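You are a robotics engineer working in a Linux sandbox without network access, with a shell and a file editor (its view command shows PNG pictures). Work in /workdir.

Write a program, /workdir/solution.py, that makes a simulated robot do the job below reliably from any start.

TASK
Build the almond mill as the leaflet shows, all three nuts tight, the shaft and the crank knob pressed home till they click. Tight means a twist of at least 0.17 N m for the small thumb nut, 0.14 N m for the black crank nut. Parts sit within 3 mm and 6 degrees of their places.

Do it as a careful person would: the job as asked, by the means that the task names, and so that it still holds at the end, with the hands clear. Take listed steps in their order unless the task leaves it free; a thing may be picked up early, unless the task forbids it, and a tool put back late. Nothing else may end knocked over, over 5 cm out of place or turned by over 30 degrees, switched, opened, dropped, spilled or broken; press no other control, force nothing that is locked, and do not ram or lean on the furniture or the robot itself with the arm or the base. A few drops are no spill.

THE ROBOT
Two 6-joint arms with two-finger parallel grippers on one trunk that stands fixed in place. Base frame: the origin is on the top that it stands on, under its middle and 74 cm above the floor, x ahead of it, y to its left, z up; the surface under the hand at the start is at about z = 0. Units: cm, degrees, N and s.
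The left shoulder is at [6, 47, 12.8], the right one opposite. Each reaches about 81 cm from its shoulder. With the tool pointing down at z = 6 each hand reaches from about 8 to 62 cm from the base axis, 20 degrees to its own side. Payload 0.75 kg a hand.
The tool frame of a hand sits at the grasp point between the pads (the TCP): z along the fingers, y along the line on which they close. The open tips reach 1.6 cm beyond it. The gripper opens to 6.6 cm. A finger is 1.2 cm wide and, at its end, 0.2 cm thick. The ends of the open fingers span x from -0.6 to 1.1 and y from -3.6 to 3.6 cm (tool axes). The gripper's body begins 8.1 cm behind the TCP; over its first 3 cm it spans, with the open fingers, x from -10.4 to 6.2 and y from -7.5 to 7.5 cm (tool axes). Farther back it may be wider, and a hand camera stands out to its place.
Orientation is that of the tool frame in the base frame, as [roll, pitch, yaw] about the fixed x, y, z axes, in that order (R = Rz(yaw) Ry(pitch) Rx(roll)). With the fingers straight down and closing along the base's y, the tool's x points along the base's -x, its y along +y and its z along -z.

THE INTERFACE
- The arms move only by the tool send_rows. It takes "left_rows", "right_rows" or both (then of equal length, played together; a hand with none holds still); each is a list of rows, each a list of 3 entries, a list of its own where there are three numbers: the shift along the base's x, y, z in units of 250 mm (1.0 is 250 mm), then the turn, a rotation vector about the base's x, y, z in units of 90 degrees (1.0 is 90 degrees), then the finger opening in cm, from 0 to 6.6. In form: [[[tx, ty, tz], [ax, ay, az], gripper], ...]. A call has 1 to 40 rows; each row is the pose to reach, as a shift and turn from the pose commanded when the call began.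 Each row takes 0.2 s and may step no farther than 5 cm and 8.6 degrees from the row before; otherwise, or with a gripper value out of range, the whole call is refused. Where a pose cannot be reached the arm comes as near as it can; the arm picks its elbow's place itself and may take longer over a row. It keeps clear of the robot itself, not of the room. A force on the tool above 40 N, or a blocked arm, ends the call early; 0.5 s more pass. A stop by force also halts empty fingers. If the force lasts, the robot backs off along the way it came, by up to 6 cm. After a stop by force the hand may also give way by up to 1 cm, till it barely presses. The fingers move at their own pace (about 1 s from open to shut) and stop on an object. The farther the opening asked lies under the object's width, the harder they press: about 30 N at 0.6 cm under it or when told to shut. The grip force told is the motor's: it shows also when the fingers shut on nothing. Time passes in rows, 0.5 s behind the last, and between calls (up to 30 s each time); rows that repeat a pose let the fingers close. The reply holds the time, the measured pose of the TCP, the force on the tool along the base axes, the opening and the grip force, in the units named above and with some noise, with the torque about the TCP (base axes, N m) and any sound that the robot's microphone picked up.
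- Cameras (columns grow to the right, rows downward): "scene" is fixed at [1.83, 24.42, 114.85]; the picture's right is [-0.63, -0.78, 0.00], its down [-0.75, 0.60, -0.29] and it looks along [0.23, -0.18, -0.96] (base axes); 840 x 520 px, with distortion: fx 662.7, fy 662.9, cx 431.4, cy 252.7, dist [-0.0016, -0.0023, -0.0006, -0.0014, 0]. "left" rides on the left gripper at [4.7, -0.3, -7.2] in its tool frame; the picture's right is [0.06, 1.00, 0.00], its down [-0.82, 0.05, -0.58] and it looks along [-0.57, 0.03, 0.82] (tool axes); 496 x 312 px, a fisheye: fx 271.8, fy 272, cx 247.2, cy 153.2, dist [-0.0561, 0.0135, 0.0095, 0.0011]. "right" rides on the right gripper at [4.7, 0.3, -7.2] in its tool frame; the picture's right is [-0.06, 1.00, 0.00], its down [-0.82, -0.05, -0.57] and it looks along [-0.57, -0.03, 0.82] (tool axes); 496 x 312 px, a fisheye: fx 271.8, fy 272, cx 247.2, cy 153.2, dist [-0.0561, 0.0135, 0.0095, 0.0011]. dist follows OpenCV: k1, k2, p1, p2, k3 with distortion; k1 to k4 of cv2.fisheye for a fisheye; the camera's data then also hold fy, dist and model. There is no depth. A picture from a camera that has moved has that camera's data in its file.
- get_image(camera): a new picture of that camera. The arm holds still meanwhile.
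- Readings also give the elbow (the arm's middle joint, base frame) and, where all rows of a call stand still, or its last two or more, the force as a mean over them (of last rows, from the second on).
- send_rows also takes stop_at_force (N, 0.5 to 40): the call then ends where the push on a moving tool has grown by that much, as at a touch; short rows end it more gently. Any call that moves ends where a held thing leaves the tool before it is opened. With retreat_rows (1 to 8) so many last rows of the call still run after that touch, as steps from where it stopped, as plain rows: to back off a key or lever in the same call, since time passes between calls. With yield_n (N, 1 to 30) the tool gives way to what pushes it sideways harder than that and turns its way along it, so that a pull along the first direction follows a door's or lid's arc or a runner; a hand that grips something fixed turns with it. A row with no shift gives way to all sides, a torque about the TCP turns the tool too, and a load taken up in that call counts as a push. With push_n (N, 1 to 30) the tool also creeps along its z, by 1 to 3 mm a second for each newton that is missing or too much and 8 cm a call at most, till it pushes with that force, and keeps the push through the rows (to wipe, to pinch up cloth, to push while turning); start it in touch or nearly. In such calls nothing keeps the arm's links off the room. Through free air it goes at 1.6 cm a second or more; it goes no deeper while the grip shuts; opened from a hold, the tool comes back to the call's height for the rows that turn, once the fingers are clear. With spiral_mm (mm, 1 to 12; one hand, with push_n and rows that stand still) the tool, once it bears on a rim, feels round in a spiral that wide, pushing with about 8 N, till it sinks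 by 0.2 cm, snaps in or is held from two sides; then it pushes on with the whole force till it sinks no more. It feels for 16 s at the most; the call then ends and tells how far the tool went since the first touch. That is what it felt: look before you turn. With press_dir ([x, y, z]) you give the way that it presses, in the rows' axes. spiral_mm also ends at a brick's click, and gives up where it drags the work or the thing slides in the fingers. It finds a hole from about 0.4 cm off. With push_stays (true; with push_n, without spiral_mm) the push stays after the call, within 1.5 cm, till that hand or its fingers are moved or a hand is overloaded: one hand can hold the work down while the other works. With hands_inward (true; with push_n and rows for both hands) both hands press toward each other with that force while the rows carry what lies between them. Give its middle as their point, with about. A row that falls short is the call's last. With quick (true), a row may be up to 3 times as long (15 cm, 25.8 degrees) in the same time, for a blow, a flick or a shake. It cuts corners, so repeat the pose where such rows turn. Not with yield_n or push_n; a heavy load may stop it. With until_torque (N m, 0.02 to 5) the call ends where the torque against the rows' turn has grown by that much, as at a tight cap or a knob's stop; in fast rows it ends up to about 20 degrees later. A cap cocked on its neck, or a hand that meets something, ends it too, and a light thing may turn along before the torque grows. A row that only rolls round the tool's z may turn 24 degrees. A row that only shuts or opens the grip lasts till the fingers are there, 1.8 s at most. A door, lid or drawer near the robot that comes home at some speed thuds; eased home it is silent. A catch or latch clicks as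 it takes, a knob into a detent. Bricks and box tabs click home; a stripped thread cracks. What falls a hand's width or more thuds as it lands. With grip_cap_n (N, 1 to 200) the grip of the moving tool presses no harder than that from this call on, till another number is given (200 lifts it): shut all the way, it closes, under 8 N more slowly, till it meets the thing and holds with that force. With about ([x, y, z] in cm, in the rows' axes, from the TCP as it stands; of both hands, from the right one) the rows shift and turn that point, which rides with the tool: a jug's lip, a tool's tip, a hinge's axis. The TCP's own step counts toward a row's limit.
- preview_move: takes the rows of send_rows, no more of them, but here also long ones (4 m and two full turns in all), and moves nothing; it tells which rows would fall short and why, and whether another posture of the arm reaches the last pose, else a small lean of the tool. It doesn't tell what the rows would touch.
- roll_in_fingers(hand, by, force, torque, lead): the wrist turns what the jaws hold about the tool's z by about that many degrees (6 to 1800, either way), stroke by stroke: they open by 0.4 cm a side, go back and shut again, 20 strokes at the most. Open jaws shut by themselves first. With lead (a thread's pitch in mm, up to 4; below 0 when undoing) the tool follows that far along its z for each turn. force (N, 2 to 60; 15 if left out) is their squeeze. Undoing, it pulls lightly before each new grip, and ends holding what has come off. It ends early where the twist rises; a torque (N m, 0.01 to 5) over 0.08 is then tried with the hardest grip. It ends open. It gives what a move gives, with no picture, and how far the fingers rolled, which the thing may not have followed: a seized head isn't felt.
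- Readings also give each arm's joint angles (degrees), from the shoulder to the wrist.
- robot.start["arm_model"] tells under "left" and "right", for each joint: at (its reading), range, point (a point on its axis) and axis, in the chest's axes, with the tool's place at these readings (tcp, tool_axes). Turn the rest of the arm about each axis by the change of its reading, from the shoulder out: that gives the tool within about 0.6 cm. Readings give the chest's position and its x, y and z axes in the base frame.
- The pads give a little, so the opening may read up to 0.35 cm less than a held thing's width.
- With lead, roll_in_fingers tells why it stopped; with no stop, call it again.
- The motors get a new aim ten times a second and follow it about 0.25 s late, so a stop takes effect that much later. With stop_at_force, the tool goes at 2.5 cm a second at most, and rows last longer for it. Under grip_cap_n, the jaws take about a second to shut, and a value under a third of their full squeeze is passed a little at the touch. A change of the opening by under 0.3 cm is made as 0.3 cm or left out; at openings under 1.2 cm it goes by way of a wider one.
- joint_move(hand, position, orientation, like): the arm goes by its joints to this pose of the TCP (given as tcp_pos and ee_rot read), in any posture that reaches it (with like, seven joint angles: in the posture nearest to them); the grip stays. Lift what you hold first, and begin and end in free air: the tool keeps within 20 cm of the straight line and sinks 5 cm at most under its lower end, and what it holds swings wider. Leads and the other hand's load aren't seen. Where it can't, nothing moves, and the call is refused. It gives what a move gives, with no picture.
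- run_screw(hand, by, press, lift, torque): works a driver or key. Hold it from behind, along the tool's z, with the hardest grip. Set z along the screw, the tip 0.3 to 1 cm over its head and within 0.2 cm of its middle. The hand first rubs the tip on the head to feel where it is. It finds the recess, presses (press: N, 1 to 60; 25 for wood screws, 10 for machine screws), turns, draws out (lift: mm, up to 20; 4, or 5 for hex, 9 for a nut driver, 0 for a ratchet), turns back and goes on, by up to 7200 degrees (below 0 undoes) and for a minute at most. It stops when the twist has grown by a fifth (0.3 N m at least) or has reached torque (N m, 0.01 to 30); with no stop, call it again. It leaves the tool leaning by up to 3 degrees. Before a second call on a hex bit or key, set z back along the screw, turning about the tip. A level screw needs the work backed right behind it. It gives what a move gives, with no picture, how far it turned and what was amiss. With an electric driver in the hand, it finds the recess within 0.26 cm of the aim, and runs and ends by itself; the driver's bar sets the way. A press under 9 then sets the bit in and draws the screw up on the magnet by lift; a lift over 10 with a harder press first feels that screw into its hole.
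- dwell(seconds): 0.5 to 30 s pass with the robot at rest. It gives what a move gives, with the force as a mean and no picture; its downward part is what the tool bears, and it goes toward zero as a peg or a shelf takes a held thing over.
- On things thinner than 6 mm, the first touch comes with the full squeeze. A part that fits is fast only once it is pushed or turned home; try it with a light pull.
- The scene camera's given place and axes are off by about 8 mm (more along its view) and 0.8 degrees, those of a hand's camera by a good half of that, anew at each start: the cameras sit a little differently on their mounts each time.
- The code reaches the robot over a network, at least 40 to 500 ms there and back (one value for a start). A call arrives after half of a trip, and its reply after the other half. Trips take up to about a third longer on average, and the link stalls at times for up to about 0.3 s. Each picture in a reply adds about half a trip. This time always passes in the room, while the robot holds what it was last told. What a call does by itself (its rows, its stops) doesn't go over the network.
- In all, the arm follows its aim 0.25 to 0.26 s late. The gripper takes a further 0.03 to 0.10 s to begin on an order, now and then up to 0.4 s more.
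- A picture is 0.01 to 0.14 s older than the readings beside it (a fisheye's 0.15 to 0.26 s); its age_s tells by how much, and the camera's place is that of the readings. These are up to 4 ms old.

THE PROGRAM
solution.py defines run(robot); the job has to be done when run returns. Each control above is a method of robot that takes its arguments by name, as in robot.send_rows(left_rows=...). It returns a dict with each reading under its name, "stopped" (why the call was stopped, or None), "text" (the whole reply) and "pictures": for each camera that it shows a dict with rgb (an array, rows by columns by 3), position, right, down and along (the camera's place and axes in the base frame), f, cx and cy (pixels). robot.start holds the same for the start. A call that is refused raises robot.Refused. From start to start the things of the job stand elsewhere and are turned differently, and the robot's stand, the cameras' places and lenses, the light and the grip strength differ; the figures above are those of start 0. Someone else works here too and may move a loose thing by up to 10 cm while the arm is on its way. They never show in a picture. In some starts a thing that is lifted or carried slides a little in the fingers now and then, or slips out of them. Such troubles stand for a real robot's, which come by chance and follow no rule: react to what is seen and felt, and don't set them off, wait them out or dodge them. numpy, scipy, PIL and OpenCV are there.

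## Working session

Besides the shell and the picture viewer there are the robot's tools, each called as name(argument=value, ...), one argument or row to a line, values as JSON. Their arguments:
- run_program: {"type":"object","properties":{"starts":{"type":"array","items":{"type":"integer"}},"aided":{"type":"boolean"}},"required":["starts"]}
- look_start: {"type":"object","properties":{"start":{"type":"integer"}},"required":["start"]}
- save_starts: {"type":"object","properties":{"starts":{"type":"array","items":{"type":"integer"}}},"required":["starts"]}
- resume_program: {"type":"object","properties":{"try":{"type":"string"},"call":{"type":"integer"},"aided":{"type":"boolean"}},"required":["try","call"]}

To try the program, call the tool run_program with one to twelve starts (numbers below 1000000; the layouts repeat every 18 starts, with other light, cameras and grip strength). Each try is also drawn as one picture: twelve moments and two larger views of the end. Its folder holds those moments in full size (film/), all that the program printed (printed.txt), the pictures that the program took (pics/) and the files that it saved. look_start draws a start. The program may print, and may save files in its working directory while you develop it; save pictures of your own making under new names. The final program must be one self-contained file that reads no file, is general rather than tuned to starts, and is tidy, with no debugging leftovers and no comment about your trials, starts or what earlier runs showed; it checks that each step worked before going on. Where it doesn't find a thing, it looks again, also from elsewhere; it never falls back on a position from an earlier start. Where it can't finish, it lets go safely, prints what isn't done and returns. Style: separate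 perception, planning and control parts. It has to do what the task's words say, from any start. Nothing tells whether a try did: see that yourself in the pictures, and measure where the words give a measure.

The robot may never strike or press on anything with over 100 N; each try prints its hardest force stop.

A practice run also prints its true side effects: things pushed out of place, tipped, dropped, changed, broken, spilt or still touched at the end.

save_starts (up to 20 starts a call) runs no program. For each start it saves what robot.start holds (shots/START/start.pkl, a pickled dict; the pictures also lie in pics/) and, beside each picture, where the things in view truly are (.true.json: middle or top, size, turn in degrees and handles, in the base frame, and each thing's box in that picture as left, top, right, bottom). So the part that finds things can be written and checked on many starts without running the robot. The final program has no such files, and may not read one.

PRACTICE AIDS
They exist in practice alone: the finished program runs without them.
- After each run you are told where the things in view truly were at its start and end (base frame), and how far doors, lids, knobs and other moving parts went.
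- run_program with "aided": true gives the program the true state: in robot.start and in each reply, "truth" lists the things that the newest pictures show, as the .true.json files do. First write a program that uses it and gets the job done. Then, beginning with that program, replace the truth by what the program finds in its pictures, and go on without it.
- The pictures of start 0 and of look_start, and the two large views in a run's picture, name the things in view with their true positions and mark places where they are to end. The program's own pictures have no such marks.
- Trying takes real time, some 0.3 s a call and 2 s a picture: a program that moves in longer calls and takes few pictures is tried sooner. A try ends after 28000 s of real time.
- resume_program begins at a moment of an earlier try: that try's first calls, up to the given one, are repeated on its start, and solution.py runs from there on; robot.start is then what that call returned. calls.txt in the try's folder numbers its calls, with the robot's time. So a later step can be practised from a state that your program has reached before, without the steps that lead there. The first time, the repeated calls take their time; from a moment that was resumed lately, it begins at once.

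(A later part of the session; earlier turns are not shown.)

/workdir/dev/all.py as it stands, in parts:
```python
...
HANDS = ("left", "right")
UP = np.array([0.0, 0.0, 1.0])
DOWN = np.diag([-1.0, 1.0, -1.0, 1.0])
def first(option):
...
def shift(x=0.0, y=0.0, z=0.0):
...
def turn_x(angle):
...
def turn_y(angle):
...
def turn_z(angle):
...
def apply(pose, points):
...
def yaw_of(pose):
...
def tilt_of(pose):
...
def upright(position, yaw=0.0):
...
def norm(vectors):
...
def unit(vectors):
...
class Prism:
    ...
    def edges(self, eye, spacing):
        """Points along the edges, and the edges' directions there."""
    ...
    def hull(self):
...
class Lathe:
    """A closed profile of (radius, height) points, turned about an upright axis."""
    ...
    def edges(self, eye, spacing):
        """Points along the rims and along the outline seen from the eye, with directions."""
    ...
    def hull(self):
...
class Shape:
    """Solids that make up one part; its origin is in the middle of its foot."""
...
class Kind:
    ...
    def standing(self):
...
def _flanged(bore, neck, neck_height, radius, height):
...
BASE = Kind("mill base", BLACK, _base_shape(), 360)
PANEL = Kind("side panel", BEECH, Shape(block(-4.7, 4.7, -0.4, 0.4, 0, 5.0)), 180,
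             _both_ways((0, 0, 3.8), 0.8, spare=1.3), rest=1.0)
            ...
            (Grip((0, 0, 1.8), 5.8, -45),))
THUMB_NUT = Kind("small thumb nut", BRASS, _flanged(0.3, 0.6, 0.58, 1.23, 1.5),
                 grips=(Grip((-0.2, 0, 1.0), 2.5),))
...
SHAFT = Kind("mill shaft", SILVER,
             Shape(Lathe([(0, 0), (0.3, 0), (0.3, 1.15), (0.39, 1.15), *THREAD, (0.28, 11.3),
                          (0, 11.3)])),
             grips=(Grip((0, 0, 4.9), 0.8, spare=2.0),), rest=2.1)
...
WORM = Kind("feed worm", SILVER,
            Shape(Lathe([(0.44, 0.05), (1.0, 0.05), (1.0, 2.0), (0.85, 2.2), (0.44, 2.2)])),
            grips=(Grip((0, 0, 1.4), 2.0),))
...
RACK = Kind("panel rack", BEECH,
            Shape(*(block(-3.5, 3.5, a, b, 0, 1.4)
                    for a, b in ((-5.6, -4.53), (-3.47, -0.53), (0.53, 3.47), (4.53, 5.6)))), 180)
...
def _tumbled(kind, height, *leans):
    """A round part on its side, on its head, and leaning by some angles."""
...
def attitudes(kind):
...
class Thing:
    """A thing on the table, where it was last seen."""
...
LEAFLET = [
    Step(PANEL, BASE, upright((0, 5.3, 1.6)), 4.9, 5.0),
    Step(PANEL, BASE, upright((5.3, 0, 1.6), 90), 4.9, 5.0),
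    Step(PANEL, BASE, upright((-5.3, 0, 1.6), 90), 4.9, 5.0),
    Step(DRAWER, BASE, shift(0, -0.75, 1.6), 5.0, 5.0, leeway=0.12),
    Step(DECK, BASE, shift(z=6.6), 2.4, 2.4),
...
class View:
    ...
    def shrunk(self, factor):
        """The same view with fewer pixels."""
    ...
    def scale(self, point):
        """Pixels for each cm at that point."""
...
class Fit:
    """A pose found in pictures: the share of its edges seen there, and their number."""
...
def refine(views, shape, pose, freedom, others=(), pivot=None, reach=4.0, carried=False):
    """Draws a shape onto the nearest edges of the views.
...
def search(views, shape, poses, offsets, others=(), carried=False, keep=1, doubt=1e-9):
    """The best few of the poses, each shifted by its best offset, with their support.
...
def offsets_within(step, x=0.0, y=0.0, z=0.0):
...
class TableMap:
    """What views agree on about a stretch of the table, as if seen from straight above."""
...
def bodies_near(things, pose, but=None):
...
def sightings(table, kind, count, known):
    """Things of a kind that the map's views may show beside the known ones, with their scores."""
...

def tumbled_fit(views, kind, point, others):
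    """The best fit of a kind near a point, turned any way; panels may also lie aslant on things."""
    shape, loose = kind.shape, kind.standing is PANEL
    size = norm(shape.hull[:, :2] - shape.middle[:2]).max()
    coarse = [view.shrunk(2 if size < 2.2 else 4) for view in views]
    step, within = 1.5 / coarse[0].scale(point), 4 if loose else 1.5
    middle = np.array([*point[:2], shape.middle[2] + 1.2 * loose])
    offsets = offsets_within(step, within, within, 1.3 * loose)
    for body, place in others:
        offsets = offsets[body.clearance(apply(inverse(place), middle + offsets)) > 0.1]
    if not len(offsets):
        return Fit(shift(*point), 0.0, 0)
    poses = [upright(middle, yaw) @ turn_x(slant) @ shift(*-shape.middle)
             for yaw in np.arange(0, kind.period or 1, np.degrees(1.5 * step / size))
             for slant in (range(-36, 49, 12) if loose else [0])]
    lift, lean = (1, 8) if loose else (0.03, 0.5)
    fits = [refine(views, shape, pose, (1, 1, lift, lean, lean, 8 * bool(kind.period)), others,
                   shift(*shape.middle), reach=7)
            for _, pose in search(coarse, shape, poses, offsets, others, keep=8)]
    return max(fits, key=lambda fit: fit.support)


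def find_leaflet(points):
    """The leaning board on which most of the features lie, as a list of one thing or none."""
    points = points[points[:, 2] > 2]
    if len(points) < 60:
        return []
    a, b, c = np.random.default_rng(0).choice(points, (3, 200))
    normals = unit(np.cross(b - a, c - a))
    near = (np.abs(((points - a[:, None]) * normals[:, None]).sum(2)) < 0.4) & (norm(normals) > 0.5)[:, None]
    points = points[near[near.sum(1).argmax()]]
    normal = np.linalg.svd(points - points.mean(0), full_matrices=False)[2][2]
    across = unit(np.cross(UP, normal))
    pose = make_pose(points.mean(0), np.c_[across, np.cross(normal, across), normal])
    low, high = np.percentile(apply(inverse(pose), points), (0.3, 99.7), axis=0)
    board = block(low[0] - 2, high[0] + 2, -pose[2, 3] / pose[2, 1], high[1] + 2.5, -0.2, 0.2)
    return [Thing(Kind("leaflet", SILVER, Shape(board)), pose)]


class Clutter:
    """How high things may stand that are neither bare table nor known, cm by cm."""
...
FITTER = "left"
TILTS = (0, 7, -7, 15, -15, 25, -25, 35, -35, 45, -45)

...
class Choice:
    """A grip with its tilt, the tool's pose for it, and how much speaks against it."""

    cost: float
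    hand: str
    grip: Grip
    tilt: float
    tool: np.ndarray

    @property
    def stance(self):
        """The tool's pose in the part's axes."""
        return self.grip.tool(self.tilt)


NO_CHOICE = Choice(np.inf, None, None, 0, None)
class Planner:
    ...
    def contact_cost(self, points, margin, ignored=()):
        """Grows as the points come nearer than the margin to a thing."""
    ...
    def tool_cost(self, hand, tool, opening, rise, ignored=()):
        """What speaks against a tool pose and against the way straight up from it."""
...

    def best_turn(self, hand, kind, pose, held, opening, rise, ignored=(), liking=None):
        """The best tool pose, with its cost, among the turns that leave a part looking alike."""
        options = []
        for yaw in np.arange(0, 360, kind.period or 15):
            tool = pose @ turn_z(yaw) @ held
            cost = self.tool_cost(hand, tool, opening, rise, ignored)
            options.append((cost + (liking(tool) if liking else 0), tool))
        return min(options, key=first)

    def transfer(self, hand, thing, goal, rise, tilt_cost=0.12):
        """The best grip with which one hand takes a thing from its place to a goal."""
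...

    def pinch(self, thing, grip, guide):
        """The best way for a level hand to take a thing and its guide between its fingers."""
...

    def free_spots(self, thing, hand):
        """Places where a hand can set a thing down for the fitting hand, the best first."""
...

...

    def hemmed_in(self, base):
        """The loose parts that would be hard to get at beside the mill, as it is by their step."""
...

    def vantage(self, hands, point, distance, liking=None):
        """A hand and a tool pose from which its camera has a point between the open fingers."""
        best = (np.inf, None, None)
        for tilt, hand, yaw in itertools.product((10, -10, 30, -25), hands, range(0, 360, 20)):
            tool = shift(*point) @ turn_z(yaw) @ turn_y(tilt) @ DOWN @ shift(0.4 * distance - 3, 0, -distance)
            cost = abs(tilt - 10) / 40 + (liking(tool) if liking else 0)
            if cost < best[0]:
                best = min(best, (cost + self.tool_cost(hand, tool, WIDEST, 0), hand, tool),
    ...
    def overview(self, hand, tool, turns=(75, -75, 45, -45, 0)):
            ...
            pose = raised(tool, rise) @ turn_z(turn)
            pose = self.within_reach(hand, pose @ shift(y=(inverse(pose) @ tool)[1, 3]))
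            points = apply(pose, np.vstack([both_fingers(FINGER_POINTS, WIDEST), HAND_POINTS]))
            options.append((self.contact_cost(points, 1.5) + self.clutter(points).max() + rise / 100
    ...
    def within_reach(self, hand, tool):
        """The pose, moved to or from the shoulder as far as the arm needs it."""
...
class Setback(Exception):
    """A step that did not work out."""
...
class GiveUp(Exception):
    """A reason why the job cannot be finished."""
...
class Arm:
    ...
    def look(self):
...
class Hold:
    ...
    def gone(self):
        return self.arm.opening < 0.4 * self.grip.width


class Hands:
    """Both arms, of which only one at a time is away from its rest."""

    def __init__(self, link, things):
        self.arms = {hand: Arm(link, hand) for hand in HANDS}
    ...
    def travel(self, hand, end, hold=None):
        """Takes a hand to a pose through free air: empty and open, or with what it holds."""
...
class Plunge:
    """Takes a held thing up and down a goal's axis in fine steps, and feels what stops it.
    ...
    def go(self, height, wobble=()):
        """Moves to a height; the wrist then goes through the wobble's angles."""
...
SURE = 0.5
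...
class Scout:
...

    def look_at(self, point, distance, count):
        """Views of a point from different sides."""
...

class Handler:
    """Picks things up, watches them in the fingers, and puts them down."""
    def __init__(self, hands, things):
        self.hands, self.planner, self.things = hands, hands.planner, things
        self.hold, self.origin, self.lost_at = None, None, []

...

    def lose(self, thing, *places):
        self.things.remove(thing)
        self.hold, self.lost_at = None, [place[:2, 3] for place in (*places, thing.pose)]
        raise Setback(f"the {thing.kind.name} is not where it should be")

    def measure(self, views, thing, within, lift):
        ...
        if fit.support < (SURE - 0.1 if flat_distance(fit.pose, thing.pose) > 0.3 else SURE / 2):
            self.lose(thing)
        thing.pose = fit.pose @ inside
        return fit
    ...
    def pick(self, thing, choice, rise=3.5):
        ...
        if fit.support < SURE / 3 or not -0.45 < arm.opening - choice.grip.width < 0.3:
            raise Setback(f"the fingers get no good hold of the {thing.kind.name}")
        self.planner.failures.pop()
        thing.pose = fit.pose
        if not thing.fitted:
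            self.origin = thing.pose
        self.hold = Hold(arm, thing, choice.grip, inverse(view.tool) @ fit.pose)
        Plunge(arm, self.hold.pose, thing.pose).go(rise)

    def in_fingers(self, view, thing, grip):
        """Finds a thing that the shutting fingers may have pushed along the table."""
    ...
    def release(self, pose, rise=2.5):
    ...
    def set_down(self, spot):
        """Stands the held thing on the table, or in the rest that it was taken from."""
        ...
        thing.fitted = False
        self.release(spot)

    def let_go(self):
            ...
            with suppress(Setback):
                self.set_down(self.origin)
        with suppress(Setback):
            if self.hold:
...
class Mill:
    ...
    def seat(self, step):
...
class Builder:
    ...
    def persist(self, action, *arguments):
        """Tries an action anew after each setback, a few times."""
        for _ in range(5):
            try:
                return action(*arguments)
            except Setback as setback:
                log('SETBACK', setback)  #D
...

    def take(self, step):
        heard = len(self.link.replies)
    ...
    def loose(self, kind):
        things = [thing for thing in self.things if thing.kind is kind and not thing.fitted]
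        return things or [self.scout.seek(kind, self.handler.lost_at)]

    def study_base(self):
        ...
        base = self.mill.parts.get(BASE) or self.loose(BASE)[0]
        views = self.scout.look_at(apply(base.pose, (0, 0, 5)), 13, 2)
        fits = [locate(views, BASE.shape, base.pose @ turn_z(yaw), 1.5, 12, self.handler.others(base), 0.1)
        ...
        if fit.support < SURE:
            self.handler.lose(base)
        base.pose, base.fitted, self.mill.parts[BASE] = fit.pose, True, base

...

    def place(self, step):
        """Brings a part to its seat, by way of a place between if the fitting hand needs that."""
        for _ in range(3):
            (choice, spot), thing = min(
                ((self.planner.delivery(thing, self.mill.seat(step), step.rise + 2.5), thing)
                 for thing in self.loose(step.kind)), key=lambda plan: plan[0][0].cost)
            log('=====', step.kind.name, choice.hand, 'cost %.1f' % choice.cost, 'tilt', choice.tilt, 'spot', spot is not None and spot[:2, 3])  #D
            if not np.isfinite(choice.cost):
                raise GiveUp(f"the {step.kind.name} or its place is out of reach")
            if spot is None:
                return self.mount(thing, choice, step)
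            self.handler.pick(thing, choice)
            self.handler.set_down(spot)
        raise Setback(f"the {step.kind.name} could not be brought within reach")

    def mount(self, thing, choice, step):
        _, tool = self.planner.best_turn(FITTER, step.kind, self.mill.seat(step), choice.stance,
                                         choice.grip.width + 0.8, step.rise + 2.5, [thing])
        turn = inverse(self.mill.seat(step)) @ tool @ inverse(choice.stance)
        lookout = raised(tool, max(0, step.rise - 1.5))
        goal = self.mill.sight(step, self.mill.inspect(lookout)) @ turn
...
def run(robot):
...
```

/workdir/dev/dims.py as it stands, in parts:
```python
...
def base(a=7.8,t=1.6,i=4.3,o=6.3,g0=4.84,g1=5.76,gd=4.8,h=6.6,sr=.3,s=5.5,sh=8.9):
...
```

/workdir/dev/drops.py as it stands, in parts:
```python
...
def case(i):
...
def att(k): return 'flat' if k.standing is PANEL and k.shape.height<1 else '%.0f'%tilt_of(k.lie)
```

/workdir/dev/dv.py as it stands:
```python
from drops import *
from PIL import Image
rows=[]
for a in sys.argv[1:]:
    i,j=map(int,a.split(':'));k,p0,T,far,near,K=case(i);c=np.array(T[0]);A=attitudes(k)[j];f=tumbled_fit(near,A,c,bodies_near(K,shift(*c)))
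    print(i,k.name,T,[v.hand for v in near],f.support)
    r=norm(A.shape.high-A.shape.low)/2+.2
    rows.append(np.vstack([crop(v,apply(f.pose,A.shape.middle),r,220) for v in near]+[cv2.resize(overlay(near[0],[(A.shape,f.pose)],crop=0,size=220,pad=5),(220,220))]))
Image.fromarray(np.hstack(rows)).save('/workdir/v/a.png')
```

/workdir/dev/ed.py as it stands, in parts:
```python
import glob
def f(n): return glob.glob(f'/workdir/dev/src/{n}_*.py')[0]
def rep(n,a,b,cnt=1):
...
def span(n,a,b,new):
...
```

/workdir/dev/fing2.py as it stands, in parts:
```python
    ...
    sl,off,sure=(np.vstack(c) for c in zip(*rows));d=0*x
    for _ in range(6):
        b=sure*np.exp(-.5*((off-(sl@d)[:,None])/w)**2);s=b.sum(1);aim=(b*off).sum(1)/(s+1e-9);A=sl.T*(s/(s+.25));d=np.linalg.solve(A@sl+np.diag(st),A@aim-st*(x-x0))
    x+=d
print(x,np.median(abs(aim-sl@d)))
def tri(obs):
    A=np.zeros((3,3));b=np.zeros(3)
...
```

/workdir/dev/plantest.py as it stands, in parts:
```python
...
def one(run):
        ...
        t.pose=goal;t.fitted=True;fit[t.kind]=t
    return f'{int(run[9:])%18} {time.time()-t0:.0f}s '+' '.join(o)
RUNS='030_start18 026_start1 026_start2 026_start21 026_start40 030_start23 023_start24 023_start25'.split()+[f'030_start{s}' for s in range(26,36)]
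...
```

View /workdir/v/a.png

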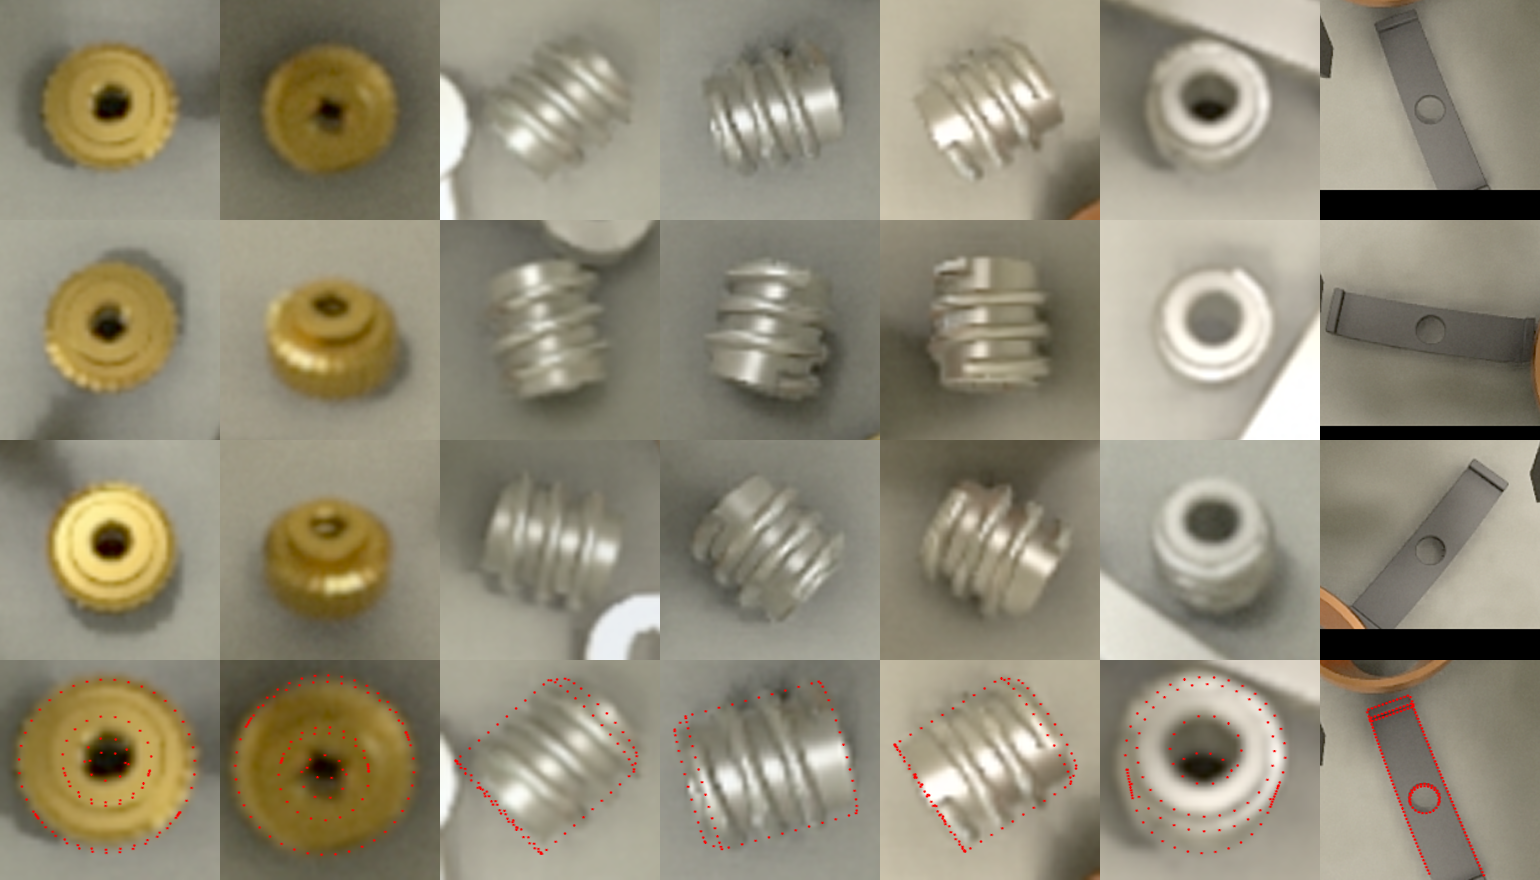

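```bash
cd /workdir/dev && cat > t.py <<'E'
from drops import *
def fitp(cases,make,p,names):
    C=[]
    for i,j in cases:
        k,p0,T,far,near,K=case(i);c=np.array(T[0]);A=attitudes(k)[j];near=[v for v in near if v.hand==near[0].hand];f=tumbled_fit(near,A,c,bodies_near(K,shift(*c)))
        C+=[(v,f.pose@A.lie) for v in near]
    def sc(p):
        sh=make(*p);o=[]
        for v,P in C:
            f=refine([v],sh,P,(.1,.1,.1,2,2,0),(),shift(*sh.middle));o.append(f.support+search([v],sh,[f.pose],np.zeros((1,3)))[0][0])
        return np.mean(o)
    p=np.array(p,float);b=b0=sc(p)
    for st in(.08,.04,.02):
        for n in range(len(p)):
            for s in(st,-st):
                while 1:
                    q=p.copy();q[n]+=s;x=sc(q)
                    if x<=b: break
                    p,b=q,x
    print(names,p,'%.2f>%.2f'%(b0,b))
fitp([(7,2),(22,1),(25,2),(47,2),(64,2),(82,1),(84,1)],_flanged if 0 else lambda *p:Shape(Lathe([(p[0],0),(p[1],0),(p[1],p[2]),(p[3],p[2]),(p[3],p[4]),(p[0],p[4])])),(0.3, 0.75, 0.58, 1.23, 1.5),'nut')
fitp([(23,3),(45,2),(71,3),(79,1)],lambda *p:Shape(Lathe([(p[0],0),(p[1],0),(p[1],p[2]),(p[3],p[2]),(p[3],p[4]),(p[0],p[4])])),(0.46, 0.68, 0.75, 1.18, 1.5),'bush')
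fitp([(55,1),(99,1)],lambda a,b,c,d,e:Shape(Lathe([(0,0),(a,0),(a,b),(c,b),(c,d),(e,d+.05),(e,11.3),(0,11.3)])),(.3,1.15,.39,9.92,.36),'shaft')
E
python3 t.py; sed -i 's/r=norm(A.shape.high-A.shape.low)\/2+.2/r=norm(A.shape.high-A.shape.low)\/2+.2/' dv.py; python3 dv.py 82:1 84:1 79:1 23:3 70:2 20:1 50:2
```

```text
nut [0.38 0.73 0.5  1.21 1.42] 1.32>1.40
bush [0.46 0.48 0.75 1.18 1.5 ] 1.38>1.42
shaft [ 0.32  1.23  0.23 10.08  0.28] 0.88>1.11
82 small thumb nut ([20.0, 35.7, 1.3], -159.0, 90) ['left', 'left', 'left'] 0.7324313738807701
84 small thumb nut ([-4.5, 36.5, 1.3], -66.0, 90) ['left', 'left', 'left'] 0.6832976933262761
79 brass bush ([17.1, -37.1, 1.2], 80.0, 90) ['right', 'right', 'right'] 0.7290376491121102
23 brass bush ([51.2, 17.9, 0.9], -94.0, 54) ['left', 'left', 'left'] 0.7062838010478698
70 cone burr ([42.9, 6.8, 1.2], -1.0, 112) ['left', 'left', 'left'] 0.6645631162593046
20 copper spacer ([43.0, 8.1, 1.0], 105.0, 90) ['left', 'left', 'left'] 0.7523138069286907
50 mill crank ([3.2, -8.8, 1.0], -2.0, 90) ['right', 'right', 'right'] 0.5537323495987074
```

View /workdir/v/a.png

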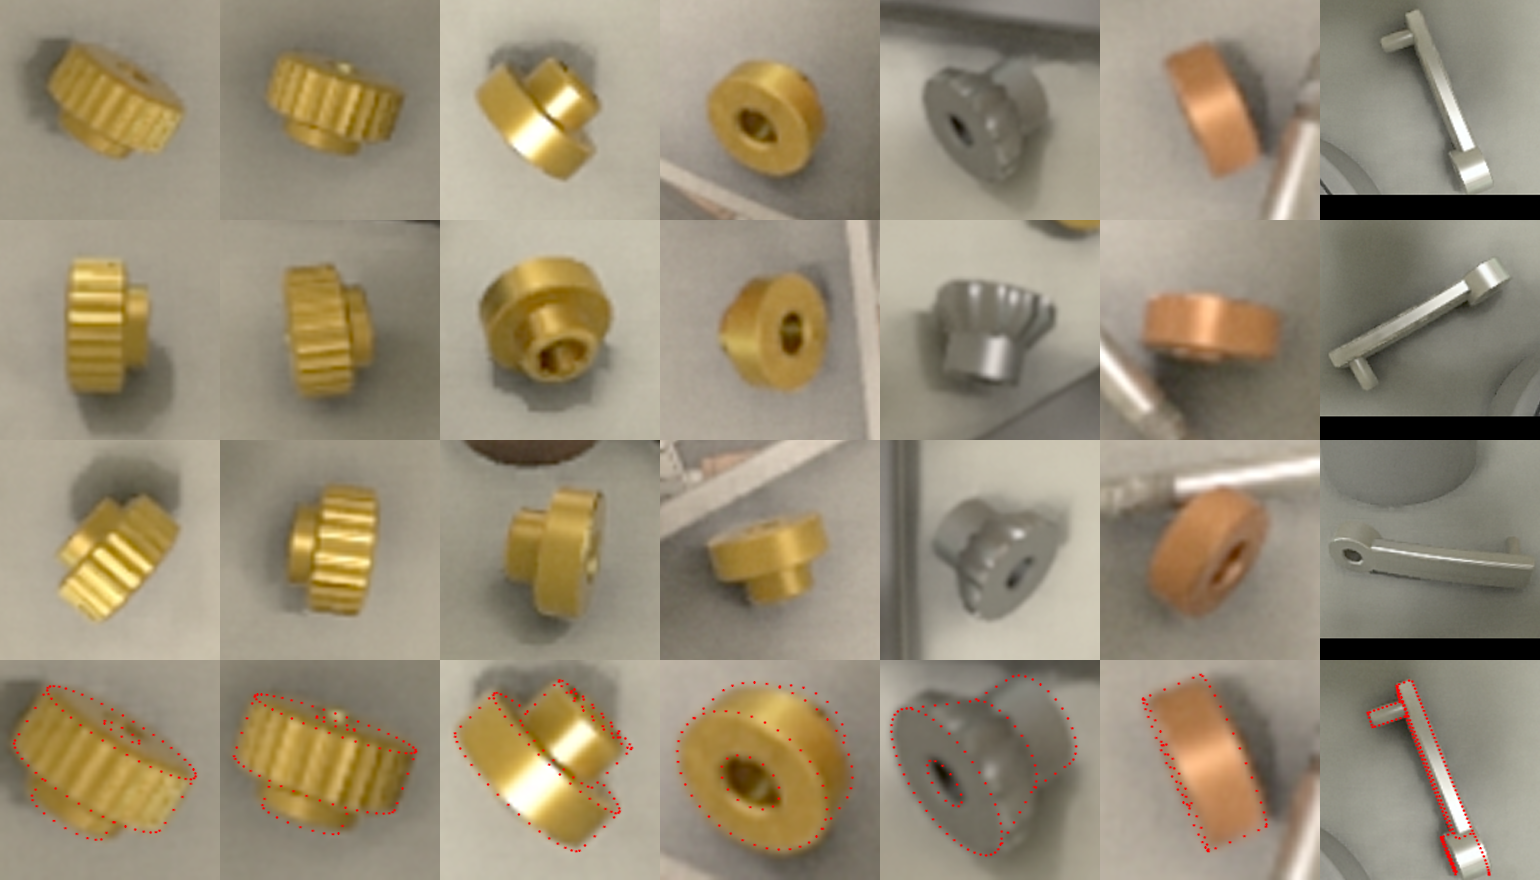

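```bash
cd /workdir/dev && cat > e.py <<'E'
from ed import *
rep(17,'_flanged(0.3, 0.6, 0.58, 1.23, 1.5)','_flanged(0.3, 0.75, 0.54, 1.23, 1.5)')
rep(24,'''    return max(fits, key=lambda fit: fit.support)


def find_leaflet(''','''    for fit in fits:
        fit.support = (fit.support + search(views, shape, [fit.pose], np.zeros((1, 3)), others, doubt=40)[0][0]) / 2
    return max(fits, key=lambda fit: fit.support)


def find_leaflet(''')
E
python3 e.py; cat > t.py <<'E'
from drops import *
def sc(V,sh,P,O): return '%.2f/%.2f'%(refine(V,sh,P,(.01,.01,.01,0,0,0),O).support,search(V,sh,[P],np.zeros((1,3)),O)[0][0])
for i in (7,25,47,64,45,37,51,96,72,85,18,55,99,33,15,38):
    k,p0,T,far,near,K=case(i);c=np.array(T[0]);O=bodies_near(K,shift(*c));o=[];near=[v for v in near if v.hand==near[0].hand]
    for a in attitudes(k):
        f=tumbled_fit(near,a,c,O);o.append(att(a)+':'+sc(near,a.shape,f.pose,O))
        if k is SHAFT and a.righted:
            g=refine(near,a.shape,f.pose@turn_z(180),(1,.1,.01,0,0,1),O);o.append('flip:'+sc(near,a.shape,g.pose,O)+' yaw %.0f'%yaw_of(f.pose))
    e=max((tumbled_fit(near,a,c+d,O).support,) for a in attitudes(k)[:2] for d in((5,0,0),(0,5,0)))
    print(i,k.name.split()[-1],T[2],len(near),*o,'empty %.2f'%e)
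E
python3 t.py;python3 dv.py 55:1 99:1 37:1 51:1 96:1
```

```text
7 nut 180 3 0:0.48/0.46 90:0.41/0.27 180:0.73/0.62 43:0.35/0.30 empty 0.30
25 nut 180 3 0:0.72/0.62 90:0.49/0.25 180:0.69/0.62 43:0.49/0.43 empty 0.29
47 nut 180 3 0:0.50/0.43 90:0.33/0.26 180:0.65/0.56 43:0.36/0.31 empty 0.12
64 nut 180 3 0:0.58/0.52 90:0.38/0.30 180:0.75/0.62 43:0.44/0.39 empty 0.19
45 bush 180 3 0:0.61/0.65 90:0.49/0.29 180:0.74/0.63 54:0.49/0.44 empty 0.13
37 worm 90 3 0:0.42/0.35 90:0.44/0.37 empty 0.21
51 worm 90 3 0:0.49/0.37 90:0.47/0.40 empty 0.18
96 worm 90 3 0:0.50/0.38 90:0.51/0.38 empty 0.05
72 worm 180 2 0:0.66/0.61 90:0.44/0.34 empty 0.29
85 bridge 180 3 0:0.84/0.72 90:0.34/0.30 180:0.86/0.74 empty 0.28
18 bridge 180 3 0:0.49/0.48 90:0.19/0.19 180:0.65/0.60 empty 0.27
55 shaft 90 2 0:0.31/0.19 90:0.41/0.40 flip:0.39/0.41 yaw 62 empty 0.26
99 shaft 90 3 0:0.24/0.18 90:0.40/0.36 flip:0.38/0.33 yaw -109 empty 0.24
33 crank 90 3 0:0.28/0.25 90:0.41/0.45 90:0.34/0.32 empty 0.22
15 burr 0 3 0:0.48/0.51 90:0.24/0.19 empty 0.43
38 burr 0 1 0:0.59/0.65 180:0.37/0.36 108:0.40/0.34 empty 0.09
55 mill shaft ([37.3, -0.3, 0.4], 151.0, 90) ['right', 'right', 'left'] 0.30912220337270246
99 mill shaft ([50.2, 3.7, 0.4], 161.0, 90) ['left', 'left', 'left'] 0.3657240782935671
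37 feed worm ([26.1, -11.6, 1.0], -80.0, 90) ['right', 'right', 'right'] 0.3697357789725473
51 feed worm ([26.2, -8.5, 1.0], 71.0, 90) ['right', 'right', 'right'] 0.40588956752914784
96 feed worm ([35.9, -9.4, 1.0], -135.0, 90) ['right', 'right', 'right'] 0.41617568102702895
```

```bash
cd /workdir/dev && cat > t.py <<'E'
from drops import *
import load
def fins(zs,t=.1): return [(0.44,0),(0.8,0)]+[p for z in zs for p in((.8,z-t),(1.02,z),(.8,z+t))]+[(.8,2.2),(.44,2.2)]
P={'old':WORM.shape.solids[0].profile,'d.3':[(0.44,0.05)]+[(1.0,z) for z in np.arange(.05,2.1,.325)]+[(.85,2.2),(.44,2.2)],'d.3r.9':[(0.44,0.0)]+[(.88,z) for z in np.linspace(0,2.2,9)]+[(.44,2.2)],'fin':fins((.5,1.1,1.7)),'core':[(.44,0),(.82,0),(.82,2.2),(.44,2.2)]}
for i in [i for i,d in enumerate(D) if d[1]=='feed worm']:
    k,p0,T,far,near,K=case(i);c=np.array(T[0]);O=bodies_near(K,shift(*c));o=[];near=[v for v in near if v.hand==near[0].hand]
    for n,p in P.items():
        w=replace(WORM,shape=Shape(Lathe(p)));f,g=(tumbled_fit(near,a,c,O) for a in(w,load._tumbled(w,1.1)[0]))
        o.append(f'{n} {f.support:.2f}/{g.support:.2f} {g.pose[:2,3]-c[:2]} y{yaw_of(g.pose)%180:.0f}|')
    print(i,T[2],*o)
E
python3 t.py
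```

```text
8 0 old 0.58/0.38 [0.31 0.06] y35| d.3 0.58/0.34 [0.36 0.05] y26| d.3r.9 0.60/0.34 [ 0.35 -0.03] y43| fin 0.57/0.34 [0.33 0.06] y18| core 0.55/0.38 [0.37 0.07] y14|
29 0 old 0.58/0.32 [-0.49 -0.08] y8| d.3 0.61/0.36 [-0.38 -0.16] y69| d.3r.9 0.52/0.34 [-0.2  -0.21] y68| fin 0.58/0.36 [-0.35 -0.82] y71| core 0.44/0.35 [-0.13 -0.18] y69|
37 90 old 0.37/0.37 [-0.1   0.26] y9| d.3 0.38/0.38 [0.01 0.22] y96| d.3r.9 0.44/0.40 [0.1  0.28] y100| fin 0.39/0.36 [-0.11  0.25] y78| core 0.38/0.37 [-0.11  0.16] y9|
51 90 old 0.41/0.41 [-0.04 -0.09] y162| d.3 0.42/0.44 [ 0.02 -0.08] y169| d.3r.9 0.46/0.40 [0.07 0.06] y2| fin 0.38/0.36 [ 0.23 -0.14] y26| core 0.41/0.48 [-0.02 -0.06] y161|
72 180 old 0.58/0.36 [ 0.43 -0.18] y170| d.3 0.59/0.36 [ 0.5  -0.46] y37| d.3r.9 0.59/0.36 [ 0.58 -0.36] y8| fin 0.59/0.34 [ 0.37 -0.37] y113| core 0.54/0.36 [ 0.56 -0.31] y10|
96 90 old 0.42/0.42 [-0.22  0.25] y140| d.3 0.43/0.35 [-0.19  0.44] y51| d.3r.9 0.44/0.42 [-0.24  0.27] y136| fin 0.38/0.33 [-0.21  0.46] y53| core 0.39/0.41 [-0.28  0.27] y136|
```

```bash
cd /workdir/dev && cat > e.py <<'E'
from ed import *
# perception
span(24,'def tumbled_fit(','def find_leaflet(','''def tumbled_fit(views, kind, point, others):
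    """The best fit of a kind that rests near a point, turned any way; a panel may lie aslant."""
    shape, aslant = kind.shape, kind.standing is PANEL
    size = norm(shape.hull[:, :2] - shape.middle[:2]).max()
    coarse = [view.shrunk(2 if size < 2.2 else 4) for view in views]
    step, within = 1.5 / coarse[0].scale(point), 4 if aslant else 1.5
    middle = point + UP * (shape.middle[2] + aslant)
    offsets = offsets_within(step, within, within, 1.4 * aslant)
    for body, place in others:
        offsets = offsets[body.clearance(apply(inverse(place), middle + offsets)) > 0.1]
    if not len(offsets):
        return Fit(shift(*point), 0.0, 0)
    poses = [upright(middle, yaw) @ turn_x(slant) @ shift(*-shape.middle)
             for yaw in np.arange(0, kind.period or 1, np.degrees(1.5 * step / size))
             for slant in (range(-36, 49, 12) if aslant else [0])]
    lift, lean = (1, 8) if aslant else (0.03, 0.3)
    fits = [refine(views, shape, pose, (1, 1, lift, lean, lean, 8 * bool(kind.period)), others,
                   shift(*shape.middle), reach=7)
            for _, pose in search(coarse, shape, poses, offsets, others, keep=8)]
    for fit in fits:
        aligned, _ = search(views, shape, [fit.pose], np.zeros((1, 3)), others, doubt=40)[0]
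        fit.support = (fit.support + aligned) / 2
    return max(fits, key=lambda fit: fit.support)


def identify(views, guess, known):
    """How a part lies near where it is guessed to be: a score, and the thing.

    Round sides show fainter edges than rims do, which is made up for where a part lies on them.
    """
    others, options = bodies_near(known, guess.pose), []
    for kind in attitudes(guess.kind.standing):
        level = guess.pose[2, 3] * (kind is SHAFT)
        fit = tumbled_fit(views, kind, np.array([*guess.middle[:2], level]), others)
        on_round_side = kind.period and not kind.standing.period
        options.append((fit.support + 0.06 * on_round_side, Thing(kind, fit.pose)))
    best = max(options, key=first)[1]; log('IDENT', best.kind.name, len(views), *['%.0f:%.2f' % (tilt_of(t.kind.lie), s) for s, t in options], show(best.kind.standing, best.pose @ best.kind.lie), truth(best.kind, best.pose)); [mark(view, best.kind.standing, best.pose @ best.kind.lie) for view in views]  #D
    return max(options, key=first)


''')
# planner
rep(30,'TILTS = (0, 7, -7, 15, -15, 25, -25, 35, -35, 45, -45)','TILTS = (0, 7, -7, 15, -15, 25, -25, 33, -33, 40, -40, 45, -45, 50, -50)')
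rep(30,'''and how much speaks against it."""
''','''and how much speaks against it.

    into: the kind as which the thing is to be put down.
    placing: the tool's pose in that kind's axes.
    """
''')
rep(30,'''    tool: np.ndarray

''','''    tool: np.ndarray
    into: Kind = None
    placing: np.ndarray = None

''')
span(30,'    def transfer(','    def pinch(','''    def transfer(self, hand, thing, goal, rise, into=None, tilt_cost=0.12):
        """The best grip with which one hand takes a thing from its place to a goal."""
        best, into = NO_CHOICE, into or thing.kind
        for tilt, grip in itertools.product(TILTS, thing.kind.grips):
            held = grip.tool(tilt)
            placing = into.lie @ inverse(thing.kind.lie) @ held
            steepest = max(abs(tilt), tilt_of(placing @ DOWN))
            cost = steepest * tilt_cost if steepest < max(TILTS) + 1 else np.inf
            if cost < best.cost:
                taking, tool = self.best_turn(hand, thing.kind, thing.pose, held, grip.opening,
                                              4.0, [thing])
                cost += taking
            if cost < best.cost:
                cost += self.best_turn(hand, into, goal, placing, grip.width + 0.8, rise, [thing])[0]
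            if cost < best.cost:
                best = Choice(cost, hand, grip, tilt, tool, into, placing)
        return best

''')
span(30,'    def free_spots(','    def hemmed_in(','''    def free_spots(self, thing, hand, into):
        """Points where a hand can set a thing down for the fitting hand, the best first."""
        spots = np.array([(x, y, 0.0) for x in range(14, 46, 2) for y in range(-8, 46, 2)])
        shape, room = into.shape, np.full(len(spots), 5.0)
        radius = norm(shape.hull[:, :2] - shape.middle[:2]).max()
        for other in self.things:
            if other is not thing:
                clearance = other.kind.shape.clearance(apply(inverse(other.pose), spots + UP / 2))
                room = np.minimum(room, clearance - radius - min(other.kind.shape.height, 10) / 4)
        reaches = np.array([norm(spots[:, :2] - self.kinematics[name].shoulder[:2])
                            for name in (hand, FITTER)])
        costs = (norm(spots - thing.pose[:3, 3]) / 15 + (5 - room) ** 2 / 5
                 + np.maximum(0, np.abs(reaches - 43) - 11).sum(0))
        usable = (room > 0) & (self.clutter(spots) < 0.1)
        while usable.any():
            spot = spots[np.where(usable, costs, np.inf).argmin()]
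            usable &= norm(spots - spot) > 4
            yield spot

    def stagings(self, thing, into):
        """Ways to set a thing down on a free place, each as a cost, a choice and a pose."""
        fallen, least = thing.kind.righted is not None, np.inf
        yaws = yaw_of(thing.pose) + np.arange(0, into.period * fallen or 1, 45)
        for rank, *spots in zip(range(10 if fallen else 4),
                                *(self.free_spots(thing, hand, into) for hand in HANDS)):
            if least <= rank:
                break
            for (hand, spot), yaw in itertools.product(zip(HANDS, spots), yaws):
                pose = upright(spot, yaw) @ shift(*-into.shape.middle[:2])
                choice = self.transfer(hand, thing, pose, 3.0, into, tilt_cost=0.05)
                least = min(least, choice.cost + 0.3 * rank)
                yield choice.cost + 0.3 * rank, choice, pose

    def staging(self, thing):
        """A choice and a free place that bring a thing nearer to how the fitting hand takes it."""
        options = self.stagings(thing, thing.kind.righted or thing.kind)
        return min(options, key=first, default=(np.inf, NO_CHOICE, None))[1:]

    def delivery(self, thing, goal, rise):
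        """How to take a thing toward its goal: a choice, and a place if it has to stop between."""
        if thing.kind.righted:
            return self.righting(thing, goal, rise)
        direct = self.transfer(FITTER, thing, goal, rise)
        if direct.cost > (6 if thing.kind is PANEL else 0.8) and thing.kind is not SHAFT:
            staged, spot = self.staging(thing)
            if np.isfinite(staged.cost):
                second = self.transfer(FITTER, Thing(thing.kind, spot), goal, rise)
                if staged.cost + second.cost + 0.5 < direct.cost:
                    return staged, spot
        return direct, None

    def righting(self, thing, goal, rise):
        """The delivery of a fallen part; where it is hard to turn, it is first laid elsewhere."""
        into, later = thing.kind.righted, copy(self)
        later.things = [other for other in self.things if other is not thing]

        def cost_at(pose):
            laid = Thing(thing.kind, pose)
            if into is SHAFT:
                return later.transfer(FITTER, laid, goal, rise, into, 0.05).cost
            return min(later.transfer(hand, laid, pose, 3, into, 0.05).cost for hand in HANDS)

        if into is SHAFT:
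            choice, spot = self.transfer(FITTER, thing, goal, rise, into, 0.05), None
        else:
            choice, spot = self.staging(thing)
        options = [(choice.cost, choice, spot)]
        if choice.cost > 5:
            options += [(cost + cost_at(pose) + 1, choice, pose)
                        for cost, choice, pose in self.stagings(thing, thing.kind) if cost < 20]
        return min(options, key=first)[1:]

''')
rep(30,'''        for tilt, hand, yaw in itertools.product((10, -10, 30, -25), hands, range(0, 360, 20)):
            tool = shift(*point) @ turn_z(yaw) @ turn_y(tilt) @ DOWN @ shift(0.4 * distance - 3, 0, -distance)
            cost = abs(tilt - 10) / 40 + (liking(tool) if liking else 0)
''','''        for back, tilt, hand, yaw in itertools.product(distance + np.array([0, 3, 7]), (10, -10, 30, -25),
                                                       hands, range(0, 360, 20)):
            tool = shift(*point) @ turn_z(yaw) @ turn_y(tilt) @ DOWN @ shift(0.4 * back - 3, 0, -back)
            cost = (back - distance) / 5 + abs(tilt - 10) / 40 + liking(tool)
''')
rep(30,'distance, liking=None):\n        """A hand','distance, liking):\n        """A hand')
rep(30,'''            pose = self.within_reach(hand, pose @ shift(y=(inverse(pose) @ tool)[1, 3]))
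''','''            x, y = (inverse(pose) @ tool)[:2, 3]
            pose = self.within_reach(hand, pose @ shift(max(0, x - 1.5), y))
''')
rep(30,'''    def best_turn(self, hand, kind, pose, held, opening, rise, ignored=(), liking=None):''','''    def best_turn(self, hand, kind, pose, held, opening, rise, ignored=()):''')
rep(30,'''        options = []
        for yaw in np.arange(0, 360, kind.period or 15):
            tool = pose @ turn_z(yaw) @ held
            cost = self.tool_cost(hand, tool, opening, rise, ignored)
            options.append((cost + (liking(tool) if liking else 0), tool))
        return min(options, key=first)
''','''        tools = [pose @ turn_z(yaw) @ held for yaw in range(0, 360, kind.period or 15)]
        return min(((self.tool_cost(hand, tool, opening, rise, ignored), tool) for tool in tools),
                   key=first)
''')
rep(45,'''        return self.arm.opening < 0.4 * self.grip.width
''','''        return self.arm.opening < 0.4 * self.grip.width

    def regard_as(self, kind):
        """Goes over to the axes of another attitude of the part."""
        self.pose = self.pose @ self.thing.kind.lie @ inverse(kind.lie)
        self.thing.kind = kind
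''')
# job
span(50,'    def look_at(','class Handler:','''    def look_at(self, points, distance):
        """A view of each point, all by the same hand but from different sides."""
        hands, views = HANDS, []
        for point in points:
            def sameness(tool):
                way = unit(apply(tool, self.hands.arms[FITTER].kinematics.camera) - point)
                return sum(2 * max(0, 0.8 - norm(way - unit(view.eye - point))) for view in views)

            hand, tool = self.hands.planner.vantage(hands, point, distance, sameness)
            if hand is not None:
                hands = [hand]
                views.append(self.hands.travel(hand, tool).look())
        return views

    def examine(self, guess):
        """Looks from near by at a part's middle and ends; gives a score and the thing as it lies."""
        shape = guess.kind.shape
        sizes = shape.high - shape.low
        points = [apply(guess.pose, shape.middle + (share * sizes[0], 0, 0)) for share in (0, -0.35, 0.35)]
        self.things.append(guess)
        try:
            views = self.look_at(points, 3.5 + np.median(sizes))
        finally:
            self.things.remove(guess)
        return identify(views, guess, self.things) if views else (0, guess)

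    def guesses(self, kind, x, y):
        """What may be a part of the kind, as seen from high above a place; the likeliest first."""
        views = self.look_at([(x, y, 0)] * 2, 22)
        if not views:
            return []
        table = TableMap(views, self.screens, ((x - 20, x + 20), (y - 20, y + 20)))
        known = [thing for thing in self.things if thing.kind is not RACK]
        found = [(score - 0.3 * self.hands.planner.clutter(thing.pose[None, :3, 3])[0], thing)
                 for attitude in attitudes(kind) for score, thing in sightings(table, attitude, 3, known)]
        log('GUESSES', kind.name, x, y, *['%.2f %s' % (s, t.middle[:2]) for s, t in sorted(found, key=first, reverse=True)[:4]], truth(kind, shift(x, y)))  #D
        return [thing for score, thing in sorted(found, key=first, reverse=True)[:4] if score > SURE]

    def seek(self, kind, last=None, places=()):
        """Looks for a part where it last was, then round some places, then over the whole table."""
        sweep = [(x, y) for y in (42, 22, 0, -22) for x in (12, 32, 52)]
        if last:
            self.things.remove(last)
            sweep.sort(key=lambda place: norm(last.middle[:2] - place))
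        rounds = (self.guesses(kind, *place) for place in [*places, *sweep])
        best, tried = (0, last), []
        try:
            for count, guesses in enumerate(itertools.chain([[last] if last else []], rounds)):
                for guess in guesses:
                    if best[0] < SURE and all(norm(guess.middle - point) > 1 for point in tried):
                        tried.append(guess.middle)
                        best = max(best, self.examine(guess), key=first)
                if best[0] > max(SURE - 0.05 * count, SURE - 0.12):
                    last = best[1]
                    return last
            raise GiveUp(f"the {kind.name} cannot be found")
        finally:
            self.things += [last] if last else []


''')
rep(50,'self.hold, self.origin, self.lost_at = None, None, []','self.hold, self.origin, self.lost = None, None, {}')
rep(50,'''    def lose(self, thing, *places):
        self.things.remove(thing)
        self.hold, self.lost_at = None, [place[:2, 3] for place in (*places, thing.pose)]
''','''    def lose(self, thing, place):
        self.hold, self.lost[thing] = None, place[:2, 3]
''')
rep(50,'''            self.lose(thing)
''','''            self.lose(thing, thing.pose)
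''')
rep(50,'''            self.handler.lose(base)
''','''            self.handler.lose(base, base.pose)
''')
rep(50,'''            raise Setback(f"the fingers get no good hold of the {thing.kind.name}")
''','''            self.lose(thing, thing.pose)
''')
rep(50,'''            self.origin = thing.pose
''','''            self.origin = copy(thing)
''')
rep(50,'''        Plunge(arm, self.hold.pose, thing.pose).go(rise)
''','''        Plunge(arm, self.hold.pose, thing.pose).go(rise)
        self.hold.regard_as(choice.into)
''')
rep(50,'''        self.release(spot)
''','''        self.release(spot, 2 + thing.kind.shape.height / 2)
''')
rep(50,'''                self.set_down(self.origin)
''','''                self.hold.regard_as(self.origin.kind)
                self.set_down(self.origin.pose)
''')
rep(50,'''        for _ in range(5):
            try:
                return action(*arguments)
''','''        for _ in range(6):
            try:
                self.find_lost()
                return action(*arguments)
''')
rep(50,'''    def take(self, step):''','''    def find_lost(self):
        for thing, place in list(self.handler.lost.items()):
            self.scout.seek(thing.kind.standing, thing, [place])
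            del self.handler.lost[thing]

    def take(self, step):''')
rep(50,'''if thing.kind is kind and not thing.fitted]
        return things or [self.scout.seek(kind, self.handler.lost_at)]''','''if thing.kind.standing is kind and not thing.fitted]
        return things or [self.scout.seek(kind)]''')
rep(50,'look_at(apply(base.pose, (0, 0, 5)), 13, 2)','look_at([apply(base.pose, (0, 0, 5))] * 2, 13)')
span(50,'    def place(self, step):','    def mount(','''    def place(self, step):
        """Brings a part to its seat, by way of places between if it has to be righted or passed on."""
        for _ in range(8):
            (choice, spot), thing = min(
                ((self.planner.delivery(thing, self.mill.seat(step), step.rise + 2.5), thing)
                 for thing in self.loose(step.kind)),
                key=lambda plan: plan[0][0].cost + 5 * (plan[1].kind is not step.kind))
            log('=====', step.kind.name, 'att %.0f>%.0f' % (tilt_of(thing.kind.lie), tilt_of((choice.into or thing.kind).lie)), choice.hand, 'cost %.1f' % choice.cost, 'tilt', choice.tilt, 'spot', spot is not None and spot[:2, 3])  #D
            if not np.isfinite(choice.cost):
                raise GiveUp(f"the {step.kind.name} or its place is out of reach")
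            if spot is None:
                return self.mount(thing, choice, step)
            fallen = thing.kind is not step.kind
            self.handler.pick(thing, choice)
            self.handler.set_down(spot)
            if fallen:
                self.scout.seek(step.kind, thing, [spot[:2, 3]])
        raise Setback(f"the {step.kind.name} could not be brought within reach")

''')
rep(50,'self.mill.seat(step), choice.stance,\n','self.mill.seat(step), choice.placing,\n')
rep(50,'@ tool @ inverse(choice.stance)\n        lookout','@ tool @ inverse(choice.placing)\n        lookout')
E
python3 e.py; cat >> load.py <<'E'
def log(*a): pass
def mark(*a): pass
def truth(*a): pass
def show(*a): pass
E
cat > t.py <<'E'
from plantest import *
def one(run):
    K,pl=world(run);o=[];b=[t for t in K if t.kind is BASE][0];fit={BASE:b};b.fitted=True;rng=np.random.default_rng(int(run[9:]))
    pick=rng.choice(18,5,replace=False)
    for n,st in enumerate(LEAFLET):
        c=[t for t in K if t.kind is st.kind and not t.fitted]
        if not c: continue
        goal=fit[st.guide].pose@st.seat;t=c[0];A=attitudes(st.kind)[1:]
        if A and n in pick:
            t.kind=A[rng.integers(len(A))];p=t.pose[:3,3]*(1,1,0)
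            for s in np.linspace(3,12,200):
                t.pose=upright(p+(*rng.normal(0,s,2),0),rng.uniform(0,360))
                if pl.contact_cost(apply(t.pose,t.kind.shape.edges(UP*99,.5)[0]),.3,[t])==0: break
            x=f'{st.kind.name.split()[-1][:5]}{tilt_of(t.kind.lie):.0f}:';t0=time.time()
            for _ in range(5):
                ch,spot=pl.delivery(t,goal,st.rise+2.5);x+=f'{(ch.hand or "-")[0]}{"=" if ch.into is t.kind else ""}{ch.cost:.1f}>'
                if spot is None or not np.isfinite(ch.cost): break
                t.kind,t.pose=ch.into,spot
            o.append(x+f'{time.time()-t0:.0f}s')
        t.kind=st.kind;t.pose=goal;t.fitted=True;fit[t.kind]=t
    return f'{int(run[9:])%18} '+' '.join(o)
with Pool(2) as p:
    for o in p.imap(one,RUNS): print(o)
E
cp t.py righttest.py; time python3 righttest.py
```

```text
0 nut43:l1.7>l=1.4>2s bridg180:r3.3>l3.7>l=0.8>2s space90:r=0.4>r3.5>l=0.8>3s nut180:l3.6>l=0.4>l3.5>l=0.5>17s
1 panel90:l=2.7>l3.1>l=0.3>4s nut90:l6.1>l=0.2>2s shaft90:-inf>2s bridg180:l=1.4>l3.1>l=0.3>l3.2>l=0.2>8s nut180:l3.3>l=0.7>r3.9>l=0.0>20s
2 panel90:l3.9>l=0.0>r3.3>l=1.0>2s nut43:l42.5>l=1.2>6s shaft90:r=2.7>l3.5>5s hoppe180:r3.1>-inf>5s
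3 nut180:l3.2>l=0.4>l3.4>l=0.0>7s burr108:l=2.1>l3.2>l1.0>l=1.4>11s worm90:r4.3>l=1.3>2s hoppe180:r3.2>-inf>8s
4 panel90:l28.1>l=0.4>l3.3>l=0.2>3s shaft90:l=7.4>l3.1>10s worm90:r=0.2>r4.1>l=0.7>4s hoppe180:r3.2>-inf>6s knob90:l2.9>l=2.7>1s
5 panel90:l35.8>l3.1>l=0.2>4s nut180:l3.2>l=0.4>l3.5>l=0.0>8s worm90:l=0.4>l3.2>l=0.3>6s nut90:l=0.8>l3.6>l=0.2>4s
6 nut180:l3.1>l3.4>l=2.1>7s nut180:l3.2>l=0.4>l3.4>l=0.0>8s bridg180:r=0.0>l4.5>r3.6>l=1.5>2s crank90:r3.7>l=1.9>1s
7 panel90:l2.9>l=2.8>1s panel90:l4.9>l=0.2>0s shaft90:-inf>2s bush54:r2.1>l=1.9>2s
8 shaft90:r=8.4>l3.2>9s burr108:l=8.6>l3.3>l1.0>l=1.1>13s bridg90:r2.9>l=2.1>0s knob90:l3.1>l=3.4>2s
9 panel90:l=18.0>l3.3>l3.3>l=0.3>3s nut90:l=1.4>l3.2>l=1.3>3s worm90:r=0.4>r4.6>l=0.9>6s knob180:l3.2>l=0.2>l3.2>l=2.9>7s
10 burr90:l=1.2>l3.5>l=0.1>3s bridg90:r3.0>l=0.6>1s crank90:r=0.2>r3.6>l=0.4>3s space90:r=0.4>r3.3>l=0.2>3s
11 panel90:l3.1>l=0.4>1s burr180:r3.2>r=0.3>r3.5>l=0.7>15s burr90:r=0.5>l3.8>l=0.8>3s bush90:r=0.3>r3.9>l=0.6>6s
12 panel90:-inf>0s shaft90:l17.0>10s bridg90:r=0.4>r3.1>l=1.3>3s knob90:l=0.2>l2.9>l=0.0>2s
13 panel90:l=1.7>r3.5>l3.5>l=0.6>4s shaft90:-inf>4s worm90:r=0.4>r3.5>l=0.9>6s bush90:l=1.5>l3.1>l=0.8>9s space90:l3.4>l=0.6>1s
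14 panel90:l3.8>l3.9>l=0.8>1s shaft90:r=9.0>l3.2>12s burr90:l3.1>l=1.5>2s bridg90:l=0.3>l3.0>l=1.8>2s bush90:r=0.7>r3.4>l=1.3>5s
15 nut180:l4.9>l=0.4>l3.7>l=0.0>34s burr90:r3.7>r=0.4>l=0.8>3s bridg180:r3.1>r=0.4>r3.9>l=0.8>5s crank90:r=0.4>r3.1>l=1.3>4s space90:r=10.2>r3.7>l=0.5>13s
16 panel90:l=0.3>l2.9>l=0.3>2s panel90:l=0.2>l3.2>l=0.6>2s panel90:l3.3>l=0.3>1s crank90:r3.2>l=1.6>1s nut180:l3.1>l3.3>l=0.4>6s
17 panel90:l=0.4>r3.1>l=0.3>2s nut90:l3.8>l=0.0>1s shaft90:l=17.3>l3.4>8s bush90:l=3.9>l3.3>l=0.0>12s nut44:l2.5>l=0.0>1s
real	3m36.856s
user	6m48.875s
sys	0m0.097s
```

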